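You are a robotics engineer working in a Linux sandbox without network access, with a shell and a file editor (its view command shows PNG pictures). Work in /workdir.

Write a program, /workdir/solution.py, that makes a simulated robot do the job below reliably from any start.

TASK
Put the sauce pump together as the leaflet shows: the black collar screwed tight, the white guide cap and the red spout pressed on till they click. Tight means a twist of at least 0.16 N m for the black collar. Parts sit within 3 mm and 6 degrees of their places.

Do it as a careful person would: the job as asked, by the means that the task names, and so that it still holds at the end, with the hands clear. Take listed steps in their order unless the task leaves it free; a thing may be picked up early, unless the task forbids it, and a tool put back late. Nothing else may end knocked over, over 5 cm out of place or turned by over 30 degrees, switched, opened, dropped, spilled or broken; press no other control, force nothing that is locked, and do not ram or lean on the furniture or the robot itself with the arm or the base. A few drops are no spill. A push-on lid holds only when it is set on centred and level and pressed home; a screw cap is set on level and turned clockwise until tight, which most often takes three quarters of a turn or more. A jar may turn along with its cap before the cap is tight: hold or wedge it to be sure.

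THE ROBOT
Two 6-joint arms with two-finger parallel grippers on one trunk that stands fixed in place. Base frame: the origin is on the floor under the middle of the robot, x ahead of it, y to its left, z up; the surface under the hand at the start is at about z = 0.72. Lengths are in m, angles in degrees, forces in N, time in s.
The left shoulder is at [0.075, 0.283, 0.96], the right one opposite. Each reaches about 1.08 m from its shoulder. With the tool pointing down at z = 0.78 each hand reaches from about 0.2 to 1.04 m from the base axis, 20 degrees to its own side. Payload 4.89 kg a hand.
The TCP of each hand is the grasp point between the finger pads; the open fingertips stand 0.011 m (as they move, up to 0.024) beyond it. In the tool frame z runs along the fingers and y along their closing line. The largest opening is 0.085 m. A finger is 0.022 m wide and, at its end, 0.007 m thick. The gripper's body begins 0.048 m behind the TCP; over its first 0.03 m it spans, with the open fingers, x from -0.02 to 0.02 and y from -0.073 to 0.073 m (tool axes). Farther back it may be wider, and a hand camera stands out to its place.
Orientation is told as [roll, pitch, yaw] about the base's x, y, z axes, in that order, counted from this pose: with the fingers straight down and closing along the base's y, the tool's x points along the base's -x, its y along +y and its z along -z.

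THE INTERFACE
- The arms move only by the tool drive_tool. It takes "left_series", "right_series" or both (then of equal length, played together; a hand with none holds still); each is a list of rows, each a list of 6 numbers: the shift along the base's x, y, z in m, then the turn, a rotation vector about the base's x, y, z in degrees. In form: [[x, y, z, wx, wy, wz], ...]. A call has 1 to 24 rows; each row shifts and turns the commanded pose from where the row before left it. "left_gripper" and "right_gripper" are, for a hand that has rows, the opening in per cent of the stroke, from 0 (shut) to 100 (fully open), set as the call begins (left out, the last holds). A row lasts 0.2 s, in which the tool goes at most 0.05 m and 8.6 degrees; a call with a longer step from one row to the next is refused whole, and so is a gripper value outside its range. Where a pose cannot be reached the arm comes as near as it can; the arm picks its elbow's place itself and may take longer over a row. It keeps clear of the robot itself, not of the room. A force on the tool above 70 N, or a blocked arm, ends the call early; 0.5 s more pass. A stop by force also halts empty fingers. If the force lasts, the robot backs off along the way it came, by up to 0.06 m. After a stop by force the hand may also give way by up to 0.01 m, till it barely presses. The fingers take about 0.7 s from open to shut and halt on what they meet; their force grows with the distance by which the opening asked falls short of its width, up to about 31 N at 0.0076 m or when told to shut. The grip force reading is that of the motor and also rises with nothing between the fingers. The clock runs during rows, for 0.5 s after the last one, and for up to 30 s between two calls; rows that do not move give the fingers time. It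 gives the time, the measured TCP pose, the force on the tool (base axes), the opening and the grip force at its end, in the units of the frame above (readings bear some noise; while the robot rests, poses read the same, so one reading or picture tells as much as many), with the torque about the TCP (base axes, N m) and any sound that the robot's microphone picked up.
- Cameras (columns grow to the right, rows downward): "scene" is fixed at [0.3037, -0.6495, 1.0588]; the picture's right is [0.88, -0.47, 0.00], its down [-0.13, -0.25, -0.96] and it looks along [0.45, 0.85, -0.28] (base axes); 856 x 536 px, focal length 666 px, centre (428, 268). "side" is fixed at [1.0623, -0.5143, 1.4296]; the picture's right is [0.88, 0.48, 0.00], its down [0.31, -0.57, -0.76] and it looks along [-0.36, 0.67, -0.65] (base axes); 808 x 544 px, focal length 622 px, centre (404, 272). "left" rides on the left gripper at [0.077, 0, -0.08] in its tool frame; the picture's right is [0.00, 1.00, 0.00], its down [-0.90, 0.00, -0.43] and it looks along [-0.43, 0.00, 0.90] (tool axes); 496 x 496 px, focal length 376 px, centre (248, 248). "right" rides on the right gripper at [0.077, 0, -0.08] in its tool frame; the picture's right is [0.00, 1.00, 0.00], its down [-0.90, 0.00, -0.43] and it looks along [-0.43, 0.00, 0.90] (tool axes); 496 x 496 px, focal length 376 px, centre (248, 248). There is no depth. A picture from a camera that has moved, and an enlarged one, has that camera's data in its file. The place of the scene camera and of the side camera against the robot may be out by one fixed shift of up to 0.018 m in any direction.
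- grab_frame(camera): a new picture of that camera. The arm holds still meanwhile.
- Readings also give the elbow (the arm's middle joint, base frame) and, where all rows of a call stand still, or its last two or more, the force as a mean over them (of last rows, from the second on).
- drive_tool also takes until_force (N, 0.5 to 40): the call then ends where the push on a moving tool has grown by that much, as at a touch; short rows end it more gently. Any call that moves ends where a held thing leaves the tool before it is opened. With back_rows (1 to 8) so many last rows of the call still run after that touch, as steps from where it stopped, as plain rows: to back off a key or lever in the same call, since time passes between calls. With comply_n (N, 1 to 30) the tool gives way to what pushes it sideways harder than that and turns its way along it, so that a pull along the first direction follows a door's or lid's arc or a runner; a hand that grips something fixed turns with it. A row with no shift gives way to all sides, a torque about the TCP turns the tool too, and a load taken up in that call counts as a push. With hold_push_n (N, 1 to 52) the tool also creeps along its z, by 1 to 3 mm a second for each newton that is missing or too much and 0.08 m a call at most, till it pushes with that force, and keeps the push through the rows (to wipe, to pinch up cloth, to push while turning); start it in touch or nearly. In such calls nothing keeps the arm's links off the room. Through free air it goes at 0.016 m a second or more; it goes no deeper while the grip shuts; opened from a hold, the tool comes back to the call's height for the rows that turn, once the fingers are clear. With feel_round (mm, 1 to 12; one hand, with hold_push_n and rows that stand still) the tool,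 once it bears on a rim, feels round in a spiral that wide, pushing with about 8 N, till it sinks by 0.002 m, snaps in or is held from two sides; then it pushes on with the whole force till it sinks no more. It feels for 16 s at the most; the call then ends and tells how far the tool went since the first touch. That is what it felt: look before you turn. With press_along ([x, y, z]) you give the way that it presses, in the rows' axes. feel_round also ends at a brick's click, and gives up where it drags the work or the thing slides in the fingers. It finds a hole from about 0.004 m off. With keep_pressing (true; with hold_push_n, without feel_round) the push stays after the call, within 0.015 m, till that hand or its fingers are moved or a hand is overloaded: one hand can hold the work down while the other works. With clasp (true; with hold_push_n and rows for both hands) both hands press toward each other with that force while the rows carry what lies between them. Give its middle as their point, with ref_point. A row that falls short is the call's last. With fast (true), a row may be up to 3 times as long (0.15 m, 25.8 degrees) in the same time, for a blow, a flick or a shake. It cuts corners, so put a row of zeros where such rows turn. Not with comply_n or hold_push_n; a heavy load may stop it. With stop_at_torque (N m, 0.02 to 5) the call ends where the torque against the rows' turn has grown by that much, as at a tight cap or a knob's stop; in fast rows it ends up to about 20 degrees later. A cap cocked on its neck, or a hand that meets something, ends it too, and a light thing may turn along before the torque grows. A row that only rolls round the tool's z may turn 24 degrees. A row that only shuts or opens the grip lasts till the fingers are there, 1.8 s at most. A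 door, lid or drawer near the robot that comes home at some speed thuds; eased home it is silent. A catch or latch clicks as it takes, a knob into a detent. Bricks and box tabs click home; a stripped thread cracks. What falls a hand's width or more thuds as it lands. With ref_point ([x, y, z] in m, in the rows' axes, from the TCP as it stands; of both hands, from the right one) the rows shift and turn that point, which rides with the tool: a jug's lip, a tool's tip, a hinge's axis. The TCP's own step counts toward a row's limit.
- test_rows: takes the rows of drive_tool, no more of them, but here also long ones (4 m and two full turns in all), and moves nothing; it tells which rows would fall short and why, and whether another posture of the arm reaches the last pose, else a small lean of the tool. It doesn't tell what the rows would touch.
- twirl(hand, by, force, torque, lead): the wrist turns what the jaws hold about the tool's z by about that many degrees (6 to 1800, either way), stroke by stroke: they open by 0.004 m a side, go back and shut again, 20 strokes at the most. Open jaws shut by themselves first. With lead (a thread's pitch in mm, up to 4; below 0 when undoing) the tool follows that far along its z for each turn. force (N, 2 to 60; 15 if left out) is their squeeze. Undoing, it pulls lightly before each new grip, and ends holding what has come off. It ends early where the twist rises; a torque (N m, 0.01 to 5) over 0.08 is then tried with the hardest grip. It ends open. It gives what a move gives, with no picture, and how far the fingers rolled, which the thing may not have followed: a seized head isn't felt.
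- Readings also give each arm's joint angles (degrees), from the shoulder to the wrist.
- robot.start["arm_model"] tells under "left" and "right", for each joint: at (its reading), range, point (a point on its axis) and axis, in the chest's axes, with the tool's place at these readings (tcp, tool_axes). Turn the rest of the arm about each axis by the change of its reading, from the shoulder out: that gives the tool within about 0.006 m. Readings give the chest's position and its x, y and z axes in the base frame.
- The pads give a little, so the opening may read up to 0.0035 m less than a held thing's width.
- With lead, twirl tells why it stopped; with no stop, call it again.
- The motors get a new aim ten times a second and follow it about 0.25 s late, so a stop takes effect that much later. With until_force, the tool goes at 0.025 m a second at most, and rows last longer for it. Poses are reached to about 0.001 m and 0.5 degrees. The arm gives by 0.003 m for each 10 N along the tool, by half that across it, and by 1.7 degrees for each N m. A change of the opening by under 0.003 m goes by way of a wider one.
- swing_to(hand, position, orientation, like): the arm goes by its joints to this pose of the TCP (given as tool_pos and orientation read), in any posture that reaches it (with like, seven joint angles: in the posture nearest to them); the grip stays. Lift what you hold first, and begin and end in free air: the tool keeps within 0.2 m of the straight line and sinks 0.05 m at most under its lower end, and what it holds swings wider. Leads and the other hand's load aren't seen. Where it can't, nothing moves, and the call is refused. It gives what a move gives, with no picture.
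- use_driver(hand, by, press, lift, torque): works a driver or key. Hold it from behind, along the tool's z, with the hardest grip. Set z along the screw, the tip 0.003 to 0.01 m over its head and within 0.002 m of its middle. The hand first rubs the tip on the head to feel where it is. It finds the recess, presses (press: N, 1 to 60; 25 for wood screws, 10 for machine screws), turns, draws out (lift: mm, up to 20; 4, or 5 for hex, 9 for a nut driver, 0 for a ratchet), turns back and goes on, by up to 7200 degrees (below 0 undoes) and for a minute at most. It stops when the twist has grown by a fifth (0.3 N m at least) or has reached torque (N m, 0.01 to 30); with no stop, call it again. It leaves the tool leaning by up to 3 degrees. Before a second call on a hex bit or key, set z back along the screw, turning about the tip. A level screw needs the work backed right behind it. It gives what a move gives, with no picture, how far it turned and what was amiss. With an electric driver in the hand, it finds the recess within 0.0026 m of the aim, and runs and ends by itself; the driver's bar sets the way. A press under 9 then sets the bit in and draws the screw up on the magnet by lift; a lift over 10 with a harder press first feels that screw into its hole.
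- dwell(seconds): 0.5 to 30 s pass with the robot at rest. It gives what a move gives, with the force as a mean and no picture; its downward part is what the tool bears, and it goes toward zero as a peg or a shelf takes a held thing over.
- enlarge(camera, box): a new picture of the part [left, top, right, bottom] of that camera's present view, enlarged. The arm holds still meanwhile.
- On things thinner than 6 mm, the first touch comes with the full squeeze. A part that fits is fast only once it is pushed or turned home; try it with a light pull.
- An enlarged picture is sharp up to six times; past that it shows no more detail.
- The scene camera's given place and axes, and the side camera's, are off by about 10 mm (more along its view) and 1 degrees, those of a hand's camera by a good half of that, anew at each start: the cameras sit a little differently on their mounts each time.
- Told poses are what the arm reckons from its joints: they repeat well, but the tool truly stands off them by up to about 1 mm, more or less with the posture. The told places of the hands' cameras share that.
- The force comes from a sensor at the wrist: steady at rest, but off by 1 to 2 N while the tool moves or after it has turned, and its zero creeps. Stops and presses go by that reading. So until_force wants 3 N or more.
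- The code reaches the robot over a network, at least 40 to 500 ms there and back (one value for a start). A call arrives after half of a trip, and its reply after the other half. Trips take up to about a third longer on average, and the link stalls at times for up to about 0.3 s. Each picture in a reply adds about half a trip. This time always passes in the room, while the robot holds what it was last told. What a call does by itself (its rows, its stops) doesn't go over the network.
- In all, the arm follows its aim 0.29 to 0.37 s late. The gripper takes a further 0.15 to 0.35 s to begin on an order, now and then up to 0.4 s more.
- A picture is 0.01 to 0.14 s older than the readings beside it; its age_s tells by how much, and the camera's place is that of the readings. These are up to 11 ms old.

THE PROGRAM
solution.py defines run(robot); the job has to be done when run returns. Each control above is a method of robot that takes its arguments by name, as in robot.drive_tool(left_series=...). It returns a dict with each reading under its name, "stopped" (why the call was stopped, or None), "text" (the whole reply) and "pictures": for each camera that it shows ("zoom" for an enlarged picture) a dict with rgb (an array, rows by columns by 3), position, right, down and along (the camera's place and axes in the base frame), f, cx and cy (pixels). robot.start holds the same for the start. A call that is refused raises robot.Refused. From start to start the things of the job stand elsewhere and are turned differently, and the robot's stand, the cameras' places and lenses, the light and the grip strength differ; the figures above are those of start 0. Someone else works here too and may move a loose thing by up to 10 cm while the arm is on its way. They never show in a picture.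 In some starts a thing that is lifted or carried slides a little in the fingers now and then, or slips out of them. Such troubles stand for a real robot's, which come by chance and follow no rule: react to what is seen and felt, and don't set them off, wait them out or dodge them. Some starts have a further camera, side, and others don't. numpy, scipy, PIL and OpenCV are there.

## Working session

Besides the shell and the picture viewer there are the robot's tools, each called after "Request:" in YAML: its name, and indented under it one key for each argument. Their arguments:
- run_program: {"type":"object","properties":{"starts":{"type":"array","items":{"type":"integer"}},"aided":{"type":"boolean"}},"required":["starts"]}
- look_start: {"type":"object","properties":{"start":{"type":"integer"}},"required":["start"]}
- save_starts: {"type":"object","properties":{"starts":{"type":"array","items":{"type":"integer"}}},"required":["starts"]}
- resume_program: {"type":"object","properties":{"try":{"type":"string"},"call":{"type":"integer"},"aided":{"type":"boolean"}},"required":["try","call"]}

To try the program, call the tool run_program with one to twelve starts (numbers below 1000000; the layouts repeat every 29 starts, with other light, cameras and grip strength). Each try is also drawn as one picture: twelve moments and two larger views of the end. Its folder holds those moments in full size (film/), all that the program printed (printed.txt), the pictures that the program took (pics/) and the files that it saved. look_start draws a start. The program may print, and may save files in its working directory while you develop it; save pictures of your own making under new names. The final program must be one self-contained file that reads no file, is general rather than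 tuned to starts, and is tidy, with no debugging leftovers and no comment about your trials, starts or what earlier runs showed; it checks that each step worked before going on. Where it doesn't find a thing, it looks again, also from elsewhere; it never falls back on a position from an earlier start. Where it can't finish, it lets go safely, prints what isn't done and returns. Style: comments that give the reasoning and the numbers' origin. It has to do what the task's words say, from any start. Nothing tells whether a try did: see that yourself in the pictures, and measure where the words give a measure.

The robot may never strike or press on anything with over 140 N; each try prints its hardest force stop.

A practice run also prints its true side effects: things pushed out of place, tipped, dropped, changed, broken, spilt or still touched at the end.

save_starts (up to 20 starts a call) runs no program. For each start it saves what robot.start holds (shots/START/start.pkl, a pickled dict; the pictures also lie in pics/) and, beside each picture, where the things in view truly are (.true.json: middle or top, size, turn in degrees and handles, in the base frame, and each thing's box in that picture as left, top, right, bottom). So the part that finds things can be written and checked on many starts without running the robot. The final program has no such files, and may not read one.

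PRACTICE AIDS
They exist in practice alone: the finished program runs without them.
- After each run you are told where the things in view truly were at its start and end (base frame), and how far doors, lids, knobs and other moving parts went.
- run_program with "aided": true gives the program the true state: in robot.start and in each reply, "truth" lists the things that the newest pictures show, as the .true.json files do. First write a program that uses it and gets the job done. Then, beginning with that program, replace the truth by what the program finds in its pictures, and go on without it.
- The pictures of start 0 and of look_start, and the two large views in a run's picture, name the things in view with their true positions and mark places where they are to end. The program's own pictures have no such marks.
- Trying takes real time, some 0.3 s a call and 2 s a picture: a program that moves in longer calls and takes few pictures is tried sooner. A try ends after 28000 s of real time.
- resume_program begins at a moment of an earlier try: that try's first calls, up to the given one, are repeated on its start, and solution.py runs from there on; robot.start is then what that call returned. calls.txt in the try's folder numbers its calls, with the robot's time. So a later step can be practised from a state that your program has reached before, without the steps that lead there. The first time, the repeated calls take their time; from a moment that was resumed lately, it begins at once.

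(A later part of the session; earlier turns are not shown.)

```bash
cd /workdir; cat src/f_plan.py src/g_scene.py
```

```text
# ---------------------------------------------------------------- planning

TRUNK = (Shape([Box((-0.3, -0.3, 0), (0.17, 0.3, 1.05))]), np.eye(4))
OVER_PARTS = TABLE + 0.15       # the tallest loose part, the barrel on a board, reaches 0.134
ROOM = 0.015                    # how far the arm keeps from things in passing
HOVER = 0.06                    # how far back from a part the hand stands to look at it
TURNS = np.arange(0, 360, 15)


def clearance(balls, things):
    """The least gap between each set of balls (... by n by 4) and the table or the things, (shape, pose) each."""
    centres, radii = balls[..., :3], balls[..., 3]
    gaps = centres[..., 2] - TABLE - radii
    for shape, pose in things:
        near = np.linalg.norm(centres - apply(pose, shape.middle), axis=-1) - radii < shape.extent + 0.03
        if near.any():
            gaps[near] = np.minimum(gaps[near], shape.distance(apply(inverse(pose), centres[near])) - radii[near])
    return gaps.min(-1)


def gap(shape, pose, other, other_pose):
    """The gap between two things, taken from the corners of each to the other."""
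    relative = inverse(pose) @ other_pose
    return min(shape.distance(apply(relative, other.corners)).min(),
               other.distance(apply(inverse(relative), shape.corners)).min())


def load_balls(name, held):
    """A held part as balls in the tool frame."""
    shape = SHAPES[name]
    step = max(0.006, shape.extent / 8)
    points = shape.middle + lattice(step, *np.ptp(shape.corners, axis=0) / 2)
    points = np.vstack([points[shape.distance(points) < step / 2], shape.corners])
    return np.c_[apply(held, points), np.zeros(len(points))]


def route(arm, goal, things, opening):
    """Poses from where the arm is to the goal: up, across by its joints, and down, clear of the things."""
    kinematics = arm.kinematics
    hand = hand_balls(max(opening, arm.opening), min(opening, arm.opening))
    if arm.load:
        hand = np.vstack([hand, load_balls(arm.load, arm.held)])

    def lowest(poses):
        balls = placed(poses, hand)
        return (balls[..., 2] - balls[..., 3]).min(-1)

    def gaps_along(stations):
        """The clearance every 12 mm of the way; none at all if the arm cannot go it."""
        poses = np.array(stations[:1] + [pose for a, b in zip(stations, stations[1:]) for pose in straight(a, b, 0.012)])
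        joints = kinematics.solve(poses)
        if kinematics.margin(joints[1:]).min() < 0 or np.abs(np.diff(joints, axis=0)).max() > 30:
            return np.array([0, -np.inf])
        return clearance(arm.balls(poses, np.nan_to_num(joints), hand), things)

    def raised(pose, level):
        """The end of the roomiest way up to this level: it slants near tall things and at the end of the reach."""
        rise, best = max(0.001, level - lowest(pose)), (np.inf, None)
        for slant, angle in [(0, 0)] + [(slant, angle) for slant in (0.2, 0.5, 1) for angle in range(0, 360, 45)]:
            if best[0] > slant / 5:
                end = shifted(pose, rise * (UP + slant * heading(angle)))
                gaps = gaps_along([pose, end])
                cost = slant / 5 + np.sum((np.maximum(ROOM - gaps[1:], 0) / ROOM) ** 2)
                if gaps.min() > min(gaps[0] - 0.0015, 0.003) and gaps[-1] > ROOM and cost < best[0]:
                    best = cost, end
        return best[1]

    gaps = gaps_along([arm.pose, goal])
    if np.linalg.norm(difference(arm.pose, goal)[:3]) < 0.15 and gaps.min() > min(gaps[0] - 0.002, gaps[-1] - 0.002, ROOM):
        return straight(arm.pose, goal)
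    for level in OVER_PARTS + np.arange(0, 0.3, 0.03):
        a, b = raised(arm.pose, level), raised(goal, level)
        if a is not None and b is not None:
            fine = kinematics.forward(np.linspace(*kinematics.solve([a, b]), 200))
            rows = np.array([difference(p, q) for p, q in zip(fine, fine[1:])])
            used = np.cumsum(np.maximum(np.linalg.norm(rows[:, :3], axis=1) / 0.04, np.linalg.norm(rows[:, 3:], axis=1) / 7.2))
            across = [a] + list(fine[1:-1][np.diff(np.floor(used)) > 0]) + [b]
            if lowest(fine).min() > OVER_PARTS - 0.01 and gaps_along(across).min() > ROOM:
                stations = [arm.pose] + across + [goal]
                return [pose for p, q in zip(stations, stations[1:]) for pose in straight(p, q)]
    raise NoWay(f"the {arm.hand} arm has no free way")


def holds(name, tilt):
    """The ways to hold a part that is tipped by so many degrees, best first.

    Each is a cost, whether it serves for fitting, and the part's pose in the tool frame."""
    step, lying, found = STEPS[name], 45 < tilt < 135, []
    flips = (0, 180) if lying else (180 * (tilt > 90),)
    for flip, height, lean in itertools.product(flips, step.grips, (0, -15, 15, -30, 30, -45, 45, -60, 60, -90, 90)):
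        for depth in (0.014, 0.01, 0.0075, 0.0055, 0.004) + (0.0025,) * (abs(lean) >= 30):
            # A leaning hand reaches a low part only with the lower corner of its pads.
            aside = min(0, depth - 0.011) * (abs(lean) < 90) if lying else 1.5 * max(0, 0.0075 - depth)
            contact = frame(turn([0, 1, 0], lean + flip) @ TOOL_DOWN, (np.sign(lean) * aside, 0, fingertip(step.width) - depth))
            fits = height == step.grips[0] and abs(lean) <= step.lean and not flip
            found.append((abs(lean) / 15 + 150 * (0.014 - depth), fits, contact @ frame(origin=-UP * height)))
    return sorted(found, key=lambda hold: hold[0])


def back_off(tool, way):
    return tool @ frame(origin=(0, 0, -way))


def spun(pose, degrees):
    """The pose turned about its own z by each of these angles."""
    return np.array([pose @ frame(turn(UP, angle)) for angle in degrees])


def rate(arm, tools, shifts, hand, things, reserve=1.0):
    """The cost of each tool pose, infinite if it cannot be had, and its joints.

    shifts (n by k by 3) lead from the poses to others on the way there, which have to be free too.
    The reserve is for what may yet turn out differently."""
    poses = np.repeat(tools[:, None], shifts.shape[1] + 1, 1)
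    poses[:, 1:, :3, 3] += shifts
    joints = arm.kinematics.solve(poses).reshape(len(tools), -1, 6)
    margin = arm.kinematics.margin(joints.reshape(-1, 6)).reshape(len(tools), -1).min(1)
    costs, able = np.full(len(tools), np.inf), margin > 3 * reserve
    if able.any():
        balls = arm.balls(poses[able].reshape(-1, 4, 4), joints[able].reshape(-1, 6), hand)
        gaps = clearance(balls, things).reshape(able.sum(), -1)
        # The fingertips may end just over the surface; on the way there, 6 mm all round is ample.
        crowding = 600 * np.maximum(0.006 - gaps[:, 1:].min(1), 0)
        costs[able] = np.where(gaps.min(1) > 0.0012 * reserve, crowding + np.maximum(20 - margin[able], 0) / 10, np.inf)
    return costs, np.nan_to_num(joints[:, 0])


def grips_well(name, tools, pose, hand):
    """At which tool poses the hand meets nothing on a part that is wider than the place where the pads grip it."""
    width = STEPS[name].width
    pad = np.c_[lattice(0.0022, 0.011, 0, 0.018) + (0, width / 2 + 0.002, fingertip(width) - 0.018), np.zeros(187)]
    return clearance(placed(tools, np.vstack([hand, pad, pad * (1, -1, 1, 1)])), [(SHAPES[name], pose)]) > 0.0008


def approach(tools):
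    """The shifts from tool poses back along the fingers, and a little up."""
    shifts = -tools[:, None, :3, 2] * np.array([0.004, 0.015, 0.035, HOVER, 0])[:, None]
    shifts[:, -1] = UP * 0.02
    return shifts


def rate_picks(arm, name, tools, pose, spare, things):
    """Rates tool poses for gripping a part, coming along the fingers with them this much wider than it."""
    hand = hand_balls(STEPS[name].width + spare, STEPS[name].width)
    costs, joints = rate(arm, tools, approach(tools), hand, things)
    if np.isfinite(costs).any():
        costs[~grips_well(name, tools, pose, hand)] = np.inf
    return costs, joints


def takings(name, held):
    """Where, in the tool frame of the hand that holds a part, the other one can take it so as to stand it up."""
    width, giver, found = STEPS[name].width, frame(origin=2 * UP), []       # anywhere well over the table
    hand, in_the_way = hand_balls(width + 0.016, width), [(Shape(hand_solids(width, giver)), np.eye(4))]
    for cost, _, hold in holds(name, 0):
        stands = clearance(placed(frame(origin=TABLE * UP) @ inverse(hold), hand), ()) > 0.0012
        if cost < 3.6 and stands and len(found) < 6:
            tools = spun(giver @ held, TURNS + (0 if STEPS[name].period else bearing(held[0, :3]))) @ inverse(hold)
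            gaps = np.min([clearance(placed(back_off(tools, way), hand), in_the_way) for way in (0, 0.015, 0.035)], 0)
            gaps *= grips_well(name, tools, giver @ held, hand)
            # The two arms may disagree by 2 mm.
            found += [inverse(giver) @ tools[k] for k in np.argsort(-gaps)[:2] if gaps[k] > 0.004]
    return found


def rate_places(arm, name, tools, rise, things, reserve=1.0):
    """Rates tool poses for letting go of a part, coming straight down from this far above."""
    width = STEPS[name].width
    shifts = np.tile(np.outer([0.004, 0.02, rise / 2, rise], UP), (len(tools), 1, 1))
    return rate(arm, tools, shifts, hand_balls(width + 0.01, width), things, reserve)


def effort(a, b):
    """The cost of going from one set of joints to another."""
    return np.abs(a - b).max(-1) / 240


# ---------------------------------------------------------------- finding things

CELL = 0.004
CELLS = np.stack(np.meshgrid(np.arange(0.2, 1.3, CELL), np.arange(-0.55, 0.8, CELL), indexing="ij"), -1)


def coloured(name, *colours):
    return [(colour, solid) for colour, solid in zip(colours, SHAPES[name].solids) if colour]


# Which colour shows where on each thing, in the order of the search: large and gaudy things come
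# first, and what has been found is left out of the pictures in which the rest is sought.
COLOURS = {
    "leaflet": coloured("leaflet", "print") + coloured("leaflet", "grey"),
    "parts board": coloured("parts board", "green"),
    "lid board": coloured("lid board", "green"),
    "pot": [("grey", Box((-0.058, -0.058, 0.1), (0.058, 0.058, 0.105))),
            ("dark", Box((0.07, -0.07, 0.004), (0.146, 0.07, 0.008)))],
    "lid": coloured("lid", "grey"),
    "spout": coloured("spout", "red", None, "red"),
    "cup": coloured("cup", "red"),
    "ring": coloured("ring", "yellow"),
    "piston": coloured("piston", "blue", "grey") + coloured("piston", "blue"),
    "barrel": coloured("barrel", "pale"),
    "collar": coloured("collar", "dark"),
    "cap": coloured("cap", "pale"),
    "spring": coloured("spring", "grey"),
    "ball": coloured("ball", "grey"),
}


def paint(chart, points, value):
    """Fills the outline of these points, as seen from above, on a chart of the table."""
    cells = np.round((points[:, :2] - CELLS[0, 0]) / CELL).astype(np.int32)
    cv2.fillConvexPoly(chart, cv2.convexHull(np.ascontiguousarray(cells[:, ::-1])), value)


def height_map(things):
    """A chart of how high the things reach over the table."""
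    tops = np.zeros(CELLS.shape[:2], np.float32)
    solids = [apply(pose, solid.corners()) for shape, pose in things for solid in shape.solids]
    for corners in sorted(solids, key=lambda corners: corners[:, 2].max()):
        paint(tops, corners, float(corners[:, 2].max() - TABLE))
    return tops


def colour_maps(views):
    """For the views of one camera: how much each pixel has of each colour, from 0 to 255."""
    def ramp(x, none, full):
        return np.clip((x - none) / (full - none), 0, 1)

    logs = np.log(np.array([cv2.GaussianBlur(view.rgb, (0, 0), 0.8) for view in views], np.float32) + 8)
    logs[..., ::2] -= logs[..., 1:2]
    # The green of the boards takes out the camera's cast and gain. The limits lie midway between
    # the log ratios of red and of blue to green that the things have under neutral light.
    board_green = np.array([-0.35, 0, -0.16], np.float32)
    greens = logs[(logs[..., 0] < -0.2) & (logs[..., 2] < 0)]
    logs -= np.median(greens, 0) - board_green if len(greens) > 1000 else [0, np.median(logs[..., 1]), 0]
    maps = []
    for red, light, blue in np.moveaxis(logs, -1, 1):
        grey = ramp(np.hypot(red - 0.01, blue + 0.02), 0.2, 0.1)
        lines = cv2.blur(ramp(np.abs(cv2.Laplacian(light, -1)), 0.03, 0.1), (25, 25))
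        shares = dict(print=ramp(lines, 0.02, 0.1) * cv2.blur(grey, (7, 7)), grey=grey, dark=grey * ramp(light, -0.15, -0.45), pale=grey * ramp(light, -0.45, -0.15),
                      red=ramp(red, 0.35, 0.55), yellow=ramp(-blue, 0.45, 0.6) * ramp(red, 0.5, 0.4),
                      blue=ramp(blue - red, 0.35, 0.5), green=ramp(np.hypot(red + 0.35, blue + 0.16), 0.22, 0.12),
                      wood=ramp(np.hypot(red - 0.16, blue + 0.3), 0.17, 0.1))
        maps.append({colour: (255 * share).astype(np.uint8) for colour, share in shares.items()})
    return maps


def postures(name, upset):
    """The ways in which a thing can rest, each with the turns that make it look different."""
    if name not in STEPS:
        return [(frame(turn(UP, angle)), np.arange(0, 180, 5)) for angle in (0, 180)]
    return [(pose, np.arange(0, 360 if abs(pose[2, 2]) < 0.5 else STEPS[name].period or 1, 10))
            for pose in rests(name)[:None if upset else 1]]


def freedom_of(name):
    """How far off a first estimate of a loose part may be. It may lean on a board's edge."""
    tilt = 0 if name == "ball" else 9
    return [0.01, 0.01, 0.004, tilt, tilt, 5 if STEPS[name].period else 0]


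def template(name, pose):
    """Points in a thing, which should show its colours, and beside it, which should not: (colour, weight, points)."""
    shape, random, found = SHAPES[name], np.random.default_rng(0), []
    for colour, solid in COLOURS[name]:
        corners = solid.corners()
        cloud = random.uniform(corners.min(0), corners.max(0), (20000, 3))
        inside = apply(pose, cloud[solid.distance(cloud) < 0.001][:3000])
        beside = inside + random.uniform(-1, 1, inside.shape) * [1, 1, 0] * (0.012 + shape.extent / 10)
        beside = beside[~shape.hides(apply(inverse(pose), beside - UP), apply(inverse(pose), pose[:3, 3] + 99 * UP), 0.003)]
        found += [(colour, sign / len(COLOURS[name]), points) for sign, points in ((1, inside), (-1.5 if name == "ball" else -1, beside))]
    return found


class Search:
    """Finds things in views from above: their colours suggest places, their edges decide between them."""

    LAYER = 0.006

    def __init__(self, cameras):
        self.views = [view for views in cameras for view in views]
        self.colours = [maps for views in cameras if views for maps in colour_maps(views)]
        self.free = [np.full(view.rgb.shape[:2], 255, np.uint8) for view in self.views]
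        self.known, self.charts = [], {}
        for view, free in zip(self.views, self.free):
            for shape, pose in view.blockers:
                self.cover(view, free, shape, pose, 14)
        # The table is the outline of the largest stretch of wood and boards.
        top = ndimage.binary_opening(self.chart("wood", 0) + self.chart("green", 0) > 45, iterations=2)
        labels = ndimage.label(ndimage.binary_dilation(top, iterations=4))[0] * top
        self.table = np.zeros(top.shape, np.uint8)
        if top.any():
            paint(self.table, CELLS[labels == np.argmax(np.bincount(labels[top]))], 1)

    @staticmethod
    def cover(view, free, shape, pose, border):
        for solid in shape.solids:
            hull = cv2.convexHull(np.clip(view.project(apply(pose, solid.corners())), -1e4, 1e4).astype(np.int32))
            cv2.fillConvexPoly(free, hull, 0)
            cv2.polylines(free, [hull], True, 0, border)

    def know(self, things):
        """Leaves these things out of the search from now on; only on the boards can others stand."""
        for shape, pose in things[len(self.known):]:
            if shape not in (SHAPES["parts board"], SHAPES["lid board"]):
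                self.charts = {}
                for view, free in zip(self.views, self.free):
                    self.cover(view, free, shape, pose, 4)
        self.known = things

    def share(self, colour, sample):
        """The share of the views that see a colour at some places; sample(view, image) looks those up."""
        seen, free = (sum(sample(view, image).astype(np.float32) for view, image in zip(self.views, images))
                      for images in ([maps[colour] & free for maps, free in zip(self.colours, self.free)], self.free))
        return seen / (free + 80)       # a place that hardly any view sees counts for little

    def chart(self, colour, layer):
        """That share in per cent, for each cell at this height over the table."""
        def from_above(view, image):
            lens = np.array([[view.f, 0, view.centre[0] - 0.5], [0, view.f, view.centre[1] - 0.5], [0, 0, 1]])
            return cv2.warpPerspective(image, lens @ inverse(view.pose)[:3] @ plane, CELLS.shape[1::-1],
                                       flags=cv2.INTER_NEAREST | cv2.WARP_INVERSE_MAP)

        if (colour, layer) not in self.charts:
            plane = np.array([[0, CELL, CELLS[0, 0, 0]], [CELL, 0, CELLS[0, 0, 1]],
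                              [0, 0, TABLE + layer * self.LAYER], [0, 0, 1]])
            self.charts[colour, layer] = (100 * self.share(colour, from_above)).astype(np.int16)
        return self.charts[colour, layer]

    def room(self, leaflet):
        """The wall behind the leaflet and the smoker at the table's left end: a shape and its pose each."""
        points = CELLS[self.table > 0]
        along = cv2.minAreaRect(points.astype(np.float32))[2]
        back = turn(UP, along + 90 * round((bearing(leaflet[:3, 1]) - along) / 90))
        way = max((points @ back[:2, 0]).max(), (apply(leaflet, SHAPES["leaflet"].corners) @ back[:, 0]).max())
        corner = back @ np.r_[(points @ back[:2, :2]).min(0), 0]
        return [(Shape([Box((way, -2, 0), (way + 1, 2, 3))]), frame(back)), (SMOKER, frame(back, corner))]

    def votes(self, patches, pose):
        """For each cell, how well the colours suit a template that is shifted there from this pose."""
        score = np.zeros(CELLS.shape[:2], np.float32)
        for colour, weight, points in patches:
            total, points = np.zeros(score.shape, np.int16), points[:int(70 * abs(weight))]
            for i, j, layer in np.round(apply(pose, points) / [CELL, CELL, self.LAYER]).astype(int):
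                chart = self.chart(colour, layer)[max(i, 0):i if i < 0 else None, max(j, 0):j if j < 0 else None]
                total[max(-i, 0):max(-i, 0) + chart.shape[0], max(-j, 0):max(-j, 0) + chart.shape[1]] += chart
            score += total * np.float32(weight / len(points) / 100)
        return score

    def suggest(self, name, posture, turns, count):
        """The poses in this posture that the colours speak for most, and how much."""
        shape, patches, scores, poses = SHAPES[name], template(name, posture), [], []
        tops = height_map([(thing, pose) for thing, pose in self.known if thing.middle[2] < 0.02])
        for angle in turns:
            turned = frame(turn(UP, angle), UP * 0.004 * (name in STEPS))      # on the table or on a board
            score = self.votes(patches, turned) * self.table * (name in STEPS or tops == 0)
            for _ in range(count if len(turns) == 1 else 2):
                i, j = np.unravel_index(np.argmax(score), score.shape)
                scores.append(float(score[i, j]))
                level = (min(tops[i, j], 0.012) - 0.004) * (name in STEPS)
                poses.append(shifted(turned @ posture, np.r_[CELLS[i, j], TABLE + level]))
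                cv2.circle(score, (int(j), int(i)), int(shape.extent / CELL), 0, -1)
        marks = shape.middle + np.array([UP, [name not in STEPS or STEPS[name].period == 360, 0, 0]]) * shape.extent / 2
        places = np.array([apply(pose, marks).ravel() for pose in poses])
        return [(scores[k], poses[k]) for k in best_apart(scores, places, shape.extent, count)]

    def suits(self, name, pose):
        """From 0 to 1: how well the colours suit a thing at this pose."""
        return sum(weight * self.share(colour, lambda view, image: look_up(image, view.project(points))).mean()
                   for colour, weight, points in template(name, pose))

    def find(self, name, earlier, doubts, upset):
        """The pose that a thing most likely has, or None.

        Each doubt is a place where a close look failed; upset tells whether the thing may have fallen over."""
        shape, fits = SHAPES[name], []
        freedom = freedom_of(name) if name in STEPS else [0.02, 0.02, 0, 0, 0, 5]

        def fit(pose):
            worth = [view.sees(apply(pose, shape.corners), self.known).mean() * view.scale(pose[:3, 3]) for view in self.views]
            views = [self.views[k] for k in np.argsort(worth)[-6:] if worth[k]]
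            for found, share in fit_widely(shape, pose, views, freedom, 0.006 + shape.extent / 10, self.known, 2):
                colour = self.suits(name, found)
                doubt = sum(np.linalg.norm(apply(found, shape.middle) - place) < 0.02 for place in doubts)
                if share > 0.28 and colour > 0.12:
                    fits.append((share + colour - 0.2 * doubt, found))

        if earlier is not None:
            fit(earlier)
            # No wrong fit of a part scores over 0.9, and none of a large thing over 1.2.
            if fits and max(score for score, _ in fits) > (1.0 if name in STEPS else 1.25):
                return max(fits, key=lambda found: found[0])[1]
        count = 10 if name == "ball" else 4 if name in STEPS else 2     # any grey speck may be the ball
        hints = [hint for posture, turns in postures(name, upset) for hint in self.suggest(name, posture, turns, count)]
        for score, pose in hints:
            if name == "ball" or score > max(score for score, _ in hints) - 0.2 - 0.1 * len(doubts):
                fit(pose)
        if fits and name not in STEPS:      # a large thing may lie farther from its hint than one fit reaches
            fit(max(fits, key=lambda found: found[0])[1])
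        return max(fits, key=lambda found: found[0])[1] if fits else None
```

```bash
cd /workdir; sed -n 1,380p src/h_job.py
```

```text
# ---------------------------------------------------------------- the job

LOOK = 0.055        # a part is halted this far over its mate, so that the camera sees both
STAGING = 3.0       # the cost of setting a part down on the way, to grip it anew
# A right fit has half or more of its edges borne out, a wrong one a third at most. The spring shows only
# where a coil touches its outline, the black collar has little contrast, and the pot's rim is much like the lid's.
SURE = {name: 0.4 for name in SHAPES} | {"spring": 0.25, "collar": 0.33, "lid": 0.55}
CLEAR = 0.6         # a fit that is poorer than this may be only half right
# Where a part that has caught is tried next, in mm along and across the camera's view, which tells depth least well.
PECKS = [(-1, 0), (1, 0), (0, 0.8), (0, -0.8), (-2.2, 0), (2.2, 0), (0, 2), (0, -2)]
PARK = {"left": (0.42, 0.42, 1.1), "right": (0.42, -0.42, 1.1)}
# Places, leans and rolls from which the hand cameras see the whole table, each spot from several sides.
OUTLOOKS = {
    "left": [((0.52, 0.36, 1.12), -10, 35), ((0.66, 0.16, 1.1), 0, 15), ((0.8, 0.42, 1.1), -5, 0),
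             ((0.94, 0.46, 1.08), 35, -150), ((0.92, 0.16, 1.08), 35, 150)],
    "right": [((0.4, 0.0, 1.12), -15, -40), ((0.5, -0.22, 1.1), -10, -25), ((0.78, -0.18, 1.1), 0, -15),
              ((0.7, -0.08, 1.1), 15, 150)],
}
MEETINGS = [(x, y, z) for x in (0.5, 0.62, 0.74) for y in (-0.1, 0.05, 0.2) for z in (0.97, 1.07)]     # of the two hands
# Until the things are found, anything up to the leaflet's height may stand anywhere.
UNKNOWN = (Shape([Box((0.3, -1, 0), (2, 1, TABLE + 0.27))]), np.eye(4))


class Plan(NamedTuple):
    cost: float
    arm: Arm
    tool: np.ndarray
    opening: float
    direct: bool        # whether the part can be fitted from this grip


def level_freedom(name, pose):
    """How far off the pose of a thing may be whose height and tilt are known; the arm itself errs by 1 mm."""
    upward = np.abs(pose[2, :3])
    return np.r_[0.003 - 0.002 * upward, 2 * upward * (1, 1, name not in STEPS or STEPS[name].period > 0)]


class Job:
    def __init__(self, robot):
        self.robot = robot
        self.arms = [Arm(robot, "left"), Arm(robot, "right")]
        self.poses = {}         # where each thing is, but for the one in a hand
        self.doubts = {name: [] for name in SHAPES}     # places at which a close look did not show it
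        self.mishaps = {name: [] for name in STEPS}     # tool poses at which it could not be gripped
        self.lookouts = {}      # for each part offered to the pump: the arm, and a pose to look at it from
        self.fast = set()       # parts that have clicked or been screwed, and must not be pulled at
        self.fitted = []
        self.origins = {}       # where each part was last picked up from the table
        self.table = None
        self.level = TABLE      # of the pot's foot, as the hand that is fitting a part sees it
        self.fixtures = [TRUNK, UNKNOWN]
        self.surveys = 0
        self.dragged = False

    # -------- moving about

    def things(self, *without):
        return [(SHAPES[name], pose) for name, pose in self.poses.items() if name not in without]

    def other(self, arm):
        return self.arms[arm is self.arms[0]]

    def obstacles(self, arm, *without):
        """What an arm has to keep clear of while the other one is parked."""
        other = self.other(arm)
        return self.things(*without) + self.fixtures + other.body(other.facing(PARK[other.hand]))

    def go(self, arm, goal, opening=None):
        other = self.other(arm)
        things = self.things() + self.fixtures + other.body(other.pose)
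        arm.follow(route(arm, goal, things, arm.opening if opening is None else opening), opening=opening)
        if np.linalg.norm(difference(arm.pose, goal)[:3]) > 0.005:
            raise Trouble(f"the {arm.hand} hand fell short of its goal")

    @staticmethod
    def is_parked(arm):
        return np.linalg.norm(arm.pose[:3, 3] - PARK[arm.hand]) < 0.01

    def park(self, arm):
        if not self.is_parked(arm):
            self.go(arm, arm.facing(PARK[arm.hand]))

    def travel(self, arm, goal, opening=None):
        self.park(self.other(arm))
        self.go(arm, goal, opening)

    # -------- finding and measuring

    def calibrate(self):
        for arm in self.arms:
            arm.calibrate()
            for outlook in OUTLOOKS[arm.hand]:      # the pads may need another background to show well
                if arm.mount_share < 0.8:
                    self.travel(arm, arm.facing(*outlook), 0.085)
                    arm.calibrate()

    def survey(self):
        """Looks over the table, each time from somewhat other places, and finds all things anew."""
        aside = 0.04 * heading(137 * self.surveys) * (self.surveys > 0)
        self.surveys += 1
        cameras = []
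        for arm in sorted(self.arms, key=self.is_parked):
            cameras.append([])
            for position, lean, roll in OUTLOOKS[arm.hand]:
                try:
                    self.travel(arm, arm.facing(position + aside, lean, roll), None if arm.load else 0.085)
                    cameras[-1].append(arm.look())
                except NoWay:
                    continue
        search, earlier, self.poses = Search(cameras), self.poses, {}
        self.table = search.table
        # A part that was lost comes last, so that nothing else is taken for it.
        for name in sorted(COLOURS, key=lambda name: name not in earlier and name in self.origins):
            if name not in {*self.fitted, *self.fast, *(arm.load for arm in self.arms)}:
                pose = search.find(name, earlier.get(name), self.doubts[name], self.surveys > 1)
                if pose is None and name not in STEPS:
                    pose = earlier.get(name)
                if pose is not None:
                    self.poses[name] = pose
                if pose is not None and name == "pot":
                    self.move_pump(pose)
                search.know(self.things())
        if "leaflet" in self.poses:
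            self.fixtures = [TRUNK, *search.room(self.poses["leaflet"])]

    def move_pump(self, pot):
        """Sets the pot's pose, upright on the table. What is fitted goes along with it."""
        self.poses["pot"] = frame(turn(UP, bearing(pot[:3, 0])), np.r_[pot[:2, 3], self.level])
        for name in {*self.fitted, *self.fast}:
            self.poses[name] = self.place(name, STEPS[name].home)

    def fit(self, name, pose, views, freedom, span):
        """The pose near this one that the views bear out best, and how well."""
        shape = SHAPES[name]
        others = self.things(name) + [(SHAPES[arm.load], arm.pose @ arm.held) for arm in self.arms if arm.load not in (None, name)]
        fits = fit_widely(shape, pose, views, freedom, span, others)
        # Of fits that are about as good, the one that is nearer to what was expected is the likelier.
        ways = np.linalg.norm([apply(found, shape.middle) - apply(pose, shape.middle) for found, _ in fits], axis=1)
        return fits[np.argmax([share for _, share in fits] - np.minimum(0.3 * (ways / span) ** 2, 0.1))]

    def measure(self, name, pose, views, freedom, span):
        found, share = self.fit(name, pose, views, freedom, span)
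        if share < SURE[name]:
            raise Unseen(f"the {name} is not where it was expected")
        return found

    def look_at(self, arm, name, pose, freedom, span):
        """The pose of a thing as an enlarged picture shows it."""
        return self.measure(name, pose, [arm.look(apply(pose, SHAPES[name].corners), span + 0.006)], freedom, span)

    def close_looks(self, name, views):
        """Arms and tool poses for a close look at a part, best first: unhindered, and unlike the views so far."""
        middle, way = apply(self.poses[name], SHAPES[name].middle), 0.17 + SHAPES[name].extent
        marks, looks = apply(self.poses[name], SHAPES[name].corners[::5]) + 0.002 * UP, []
        for arm in self.arms:
            # The part is to show near the middle of the picture, a little over the fingers.
            tools = np.array([arm.facing(middle, lean, roll) @ frame(origin=-apply(MOUNT, (0, -0.1 * way, way)))
                              for lean in range(-15, 61, 15) for roll in range(0, 360, 30)])
            costs, joints = rate(arm, tools, np.tile(-0.02 * UP, (len(tools), 1, 1)), hand_balls(0.085), self.obstacles(arm))
            costs += effort(arm.joints, joints) + 0.3 * (arm.hand == "right") + 2 * (bool(views) and self.is_parked(arm))
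            for cost, tool in zip(costs[np.isfinite(costs)], tools[np.isfinite(costs)]):
                eye = apply(tool, MOUNT[:3, 3])
                hidden = np.any([shape.hides(apply(inverse(at), marks), apply(inverse(at), eye)) for shape, at in self.things(name)], 0)
                apart = min([angle_between(eye - middle, view.eye - middle) for view in views] + [30])
                looks.append((cost + 5 * hidden.mean() + abs(angle_between(eye - middle, UP) - 28) / 20 - apart / 8, arm, tool))
        return [look[1:] for look in sorted(looks, key=lambda look: look[0])]

    def close_views(self, name, count):
        """Enlarged views of a thing from this many sides."""
        views = []
        for _ in range(count):
            for arm, tool in self.close_looks(name, views)[:5]:
                with contextlib.suppress(NoWay):
                    self.travel(arm, tool, 0.085)
                    views.append(arm.look(apply(self.poses[name], SHAPES[name].corners), 0.016))
                    break
        return views

    def evidence(self, name, pose, share, views):
        """How much speaks for a fit: the edge points that are borne out, less those that are not."""
        return (share - 0.45) * sum(len(view.outline(SHAPES[name], pose, 4, self.things(name))[0]) for view in views)

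    def inspect(self, name):
        """Measures a loose part from close by and from two sides, which tells its height and its tilt."""
        shape, pose, views = SHAPES[name], self.poses[name], self.close_views(name, 2)
        starts = [pose]
        if name in TWO_SIDED and self.surveys > 1:      # a survey hardly tells which way up it has landed
            starts.append(pose @ turned_about(shape.middle, [1, 0, 0], 180))
        fits = [self.fit(name, start, views, freedom_of(name), 0.01) for start in starts]
        found, share = max(fits, key=lambda fit: self.evidence(name, *fit, views))
        if share < SURE[name]:
            self.doubts[name].append(apply(pose, shape.middle))
            raise Unseen(f"the {name} is not where it was expected")
        flat = self.flat(name, found)
        self.poses[name] = found if flat is None else self.fit(name, flat, views, level_freedom(name, flat), 0.003)[0]

    def flat(self, name, pose):
        """A part that nearly rests flat on the table or a board does so exactly: that pose, or None."""
        shape, up = SHAPES[name], pose[2, :3]       # the vertical in the part's own axes
        ups = [rest[2, :3] for rest in rests(name)]
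        if not STEPS[name].period:                  # a round part may lie on any side
            ups = [turn(UP, bearing(up) - bearing(other)) @ other for other in ups]
        best = min(ups, key=lambda other: angle_between(other, up))
        axes, middle = pose[:3, :3] @ align(best, up), apply(pose, shape.middle)
        height = apply(resting(name, axes), shape.middle)[2]
        levels = level_under(apply(pose, shape.corners), self.things())
        level = levels[np.argmin(np.abs(levels + height - middle[2]))]
        leaning = np.degrees(PLATE / np.ptp(shape.corners @ axes[:2].T, axis=0).max())      # as it would on a board's edge
        limit = min(0.6 * leaning, 6) if np.ptp(levels) else 7
        if angle_between(best, up) < limit and abs(middle[2] - level - height) < 0.006:
            return frame(axes, np.r_[middle[:2], level + height] - axes @ shape.middle)
        return None

    def search_pump(self, name):
        """Seeks a lost part on the pump's lid and foot plate, where only its edges can give it away."""
        shape, pot, others, views = SHAPES[name], self.poses["pot"], self.things(name), self.close_views("pot", 3)
        tiles = np.vstack([lattice(0.028, 0.028, 0.056) + (SEAT, 0, PLATE + 0.003), lattice(0.028, 0.056, 0.056) + 0.107 * UP])
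        shifts, scores, poses = lattice(0.004, 0.012, 0.012) @ pot[:3, :3].T, [], []
        for (posture, turns), tile in itertools.product(postures(name, True), apply(pot, tiles)):
            for angle in turns:
                pose = frame(turn(UP, angle), tile) @ posture
                matches = match_shifts(shape, pose, shifts, views, 0.004, others)
                poses.append(shifted(pose, shifts[np.argmax(matches)]))
                scores.append(matches.max())
        poses = np.array(poses)
        places = poses[:, :3, :] @ np.r_[shape.middle, 1]
        scores = np.array(scores) * np.sqrt(np.mean([view.sees(places, others) for view in views], 0))
        scores[clearance(placed(poses, load_balls(name, np.eye(4))), others) < -0.005] = -np.inf
        fits = [self.fit(name, poses[k], views, freedom_of(name), 0.008) for k in best_apart(scores, places, 0.01, 6)]
        evidence = [self.evidence(name, *fit, views) for fit in fits]
        if max(evidence, default=0) < 25:       # chance gives up to 15, a part in full view over 100
            raise Unseen(f"the {name} is nowhere to be seen")
        self.poses[name] = fits[np.argmax(evidence)][0]

    def locate(self, name):
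        """Measures a loose part where the survey has shown it, or else seeks it on the pump if it has been dropped."""
        try:
            if name not in self.poses:
                raise Unseen(f"the {name} is nowhere to be seen")
            self.inspect(name)
        except Unseen:
            if name not in self.origins or "lid" not in self.fitted:
                raise
            self.search_pump(name)
            self.inspect(name)

    def measure_load(self, arm):
        """Measures the held part; tells whether it has slid or swung in the fingers."""
        name, before = arm.load, arm.pose @ arm.held
        freedom = np.array([0.003, 0.003, 0.003, *[4 * (name != "ball")] * 2, 3 * bool(STEPS[name].period)])
        pose, share = before, SURE[name]
        for times, span in ((1, 0.007), (3, 0.018)):
            if share < CLEAR:
                views = [arm.look(apply(before, SHAPES[name].corners), span + 0.006)]
                pose, share = max((pose, share), self.fit(name, before, views, times * freedom, span), key=lambda fit: fit[1])
        if pose is before:
            raise Unseen(f"the {name} does not show in the fingers")
        arm.held = inverse(arm.pose) @ pose
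        return np.linalg.norm(pose[:3, 3] - before[:3, 3]) > 0.003 or angle_between(pose[:3, 2], before[:3, 2]) > 3

    def measure_pump(self, arm):
        """Measures the pump in the very posture for fitting the held part, so that the arm's own error
        drops out. Returns how far the rod's tip leans aside, if the part goes over it."""
        step = STEPS[arm.load]
        pose, mouth = self.poses[step.mate], self.place(arm.load, step.entry)[:3, 3]
        around = np.vstack([apply(pose, SHAPES[step.mate].corners), mouth])
        views = [arm.look(np.clip(around, mouth - 0.08, mouth + 0.08), 0.012)]
        freedom = level_freedom(step.mate, pose)
        try:
            found = self.measure(step.mate, pose, views, freedom, 0.005)
        except Unseen:      # the pot turns a little as the collar is tightened
            found = self.measure(step.mate, pose, views, freedom * (3, 3, 1, 1, 1, 3), 0.012)
        self.level = np.clip(self.level + found[2, 3] - pose[2, 3], TABLE - 0.004, TABLE + 0.004)
        self.move_pump(found @ inverse(pose) @ self.poses["pot"])
        if step.entry != ROD_TIP:
            return np.zeros(3)
        piston = self.poses["piston"]       # its short head lets the rod lean
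        found = self.measure("piston", piston, views, [0.0005, 0.0005, 0, 3, 3, 0], 0.004)
        return apply(found, UP * 0.08) - apply(piston, UP * 0.08)

    # -------- choosing grips and places

    def place(self, name, height=None):
        """The pose of a part at this height over its place; by default where the hand lets go of it."""
        step = STEPS[name]
        return self.poses["pot"] @ frame(origin=(step.across, 0, step.home + step.drop if height is None else height))

    def spots(self, arm, name, pose):
        """Poses to stand a part in: on level places with room around them, handy for this arm and for the left one."""
        tops = height_map(self.things(name))
        radius = np.ptp(SHAPES[name].corners[:, 1]) / 2
        size = int(2 * (radius + 0.012) / CELL) + 1
        level = ndimage.maximum_filter(tops, size) == ndimage.minimum_filter(tops, size)
        room = ndimage.distance_transform_edt(tops < 0.009) * CELL - radius
        fit = level & (room > 0.025) & (ndimage.distance_transform_edt(self.table) * CELL > radius + 0.07)
        places = np.c_[CELLS[fit], TABLE + tops[fit]]
        awkward = np.max([np.abs(np.linalg.norm((places - one.kinematics.base)[:, :2], axis=1) - 0.62) - 0.15
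                          for one in (arm, self.arms[0])], 0)
        way = sum(np.linalg.norm((places - end[:3, 3])[:, :2], axis=1) for end in (pose, self.poses["pot"]))
        scores = np.minimum(room[fit], 0.1) - np.maximum(awkward, 0) - 0.03 * way
        return [frame(origin=places[k]) for k in best_apart(scores, places, 0.08, 6)]

    def plan(self, name, staging=STAGING, without=()):
        """The cheapest way to pick a part up so that it can be fitted, or stood up, or passed to the other hand."""
        step, pose = STEPS[name], self.poses[name]
        spins = TURNS + (0 if step.period else bearing(pose[2, :3]))        # the first has the fingers close level
        alike = (TURNS[:, None] - TURNS) % (step.period or 15) == 0
        spots, tilt, best = {arm: self.spots(arm, name, pose) for arm in self.arms}, angle_between(pose[:3, 2], UP), None
        aims = {"fit": 0, "stand": staging, **({"pass": staging + 6} if tilt > 45 else {})}
        choices = [(cost + extra, aim, held, arm) for cost, fits, held in holds(name, tilt) for aim, extra in aims.items()
                   if fits or aim != "fit" for arm in self.arms]
        things = {arm: self.obstacles(arm, name, *without) for arm in self.arms}
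        for cost, aim, held, arm in sorted(choices, key=lambda choice: choice[0]):
            if best and cost >= best.cost - 0.5:
                break
            tools = spun(pose, spins) @ inverse(held)
            narrow, joints = rate_picks(arm, name, tools, pose, 0.008, things[arm])
            if not np.isfinite(narrow).any():
                continue
            wide = rate_picks(arm, name, tools, pose, 0.016, things[arm])[0]
            total = cost + np.minimum(wide, narrow + 1.5) + effort(arm.joints, joints)
            for mishap in self.mishaps[name]:       # a difference of 1 between the matrices is a turn of 41 degrees
                total += 4 * (np.linalg.norm(tools - mishap, axis=(1, 2)) < 1)
            for target in {"fit": [self.place(name)], "stand": spots[arm], "pass": []}[aim]:
                rise = step.entry - step.home - step.drop + LOOK if aim == "fit" else HOVER
                places, ends = rate_places(arm, name, spun(target, spins) @ inverse(held), rise, things[arm])
                onward = np.where(alike | (aim != "fit"), places + effort(joints[:, None], ends), np.inf).min(1)
                if np.isfinite(total + onward).any():
                    break
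            total += 0 if aim == "pass" else onward
            for k in np.argsort(total):
                if total[k] < (best.cost if best else np.inf) and (aim != "pass" or takings(name, inverse(tools[k]) @ pose)):
                    opening = step.width + (0.016 if wide[k] < narrow[k] + 1.5 else 0.008)
                    best = Plan(total[k], arm, tools[k], opening, aim == "fit")
        return best

    def choose_place(self, arm, targets, period, rise):
        """Of these poses for the held part, turned about the vertical by any multiple of the period, the handiest."""
        things = self.obstacles(arm)
        for target in targets:
            middle = apply(target, SHAPES[arm.load].middle * UP)
            poses = np.array([turned_about(middle, UP, angle) @ target for angle in range(0, 360, period)])
            costs, joints = rate_places(arm, arm.load, poses @ inverse(arm.held), rise, things, reserve=0.2)
            if rise == HOVER:       # on the table, the part itself needs room too
                costs[clearance(placed(poses, load_balls(arm.load, np.eye(4))) + (0, 0, 0.007, 0), things) < 0] = np.inf
            if np.isfinite(costs).any():
                return poses[np.argmin(costs + effort(arm.joints, joints))]
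        raise NoWay(f"the {arm.hand} hand cannot put the {arm.load} down")

    # -------- handling

    def make_room(self, name):
        """Sets aside a loose part that keeps the hands from this one."""
        def distance(other):
            return np.linalg.norm(self.poses[other][:3, 3] - self.poses[name][:3, 3])

        for other in sorted(set(STEPS) & set(self.poses) - {name, *self.fitted}, key=distance):
            if distance(other) < 0.2 and self.plan(name, without=[other]):
                self.inspect(other)
                plan = self.plan(other, staging=0)
                if plan:
                    self.pick(other, plan)
                    return self.set_down(plan.arm)
        self.doubts[name].append(apply(self.poses[name], SHAPES[name].middle))
        raise Trouble(f"no hand can get at the {name}")

    @staticmethod
    def grasp(arm, name, pose, tool):
        """Takes the open hand the last way to the part at this pose, and shuts it."""
        width, opening = STEPS[name].width, arm.opening
        arm.move(back_off(tool, 0.045))
        if arm.touch(tool):
            arm.move(back_off(arm.pose, HOVER))
            raise Trouble(f"the fingers met something on their way to the {name}")
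        arm.open_to(width - 0.008)      # 7.6 mm short of the width gives the full squeeze
        if abs(arm.opening - width) > 0.004:
            arm.open_to(opening)
            arm.move(back_off(arm.pose, HOVER))
```

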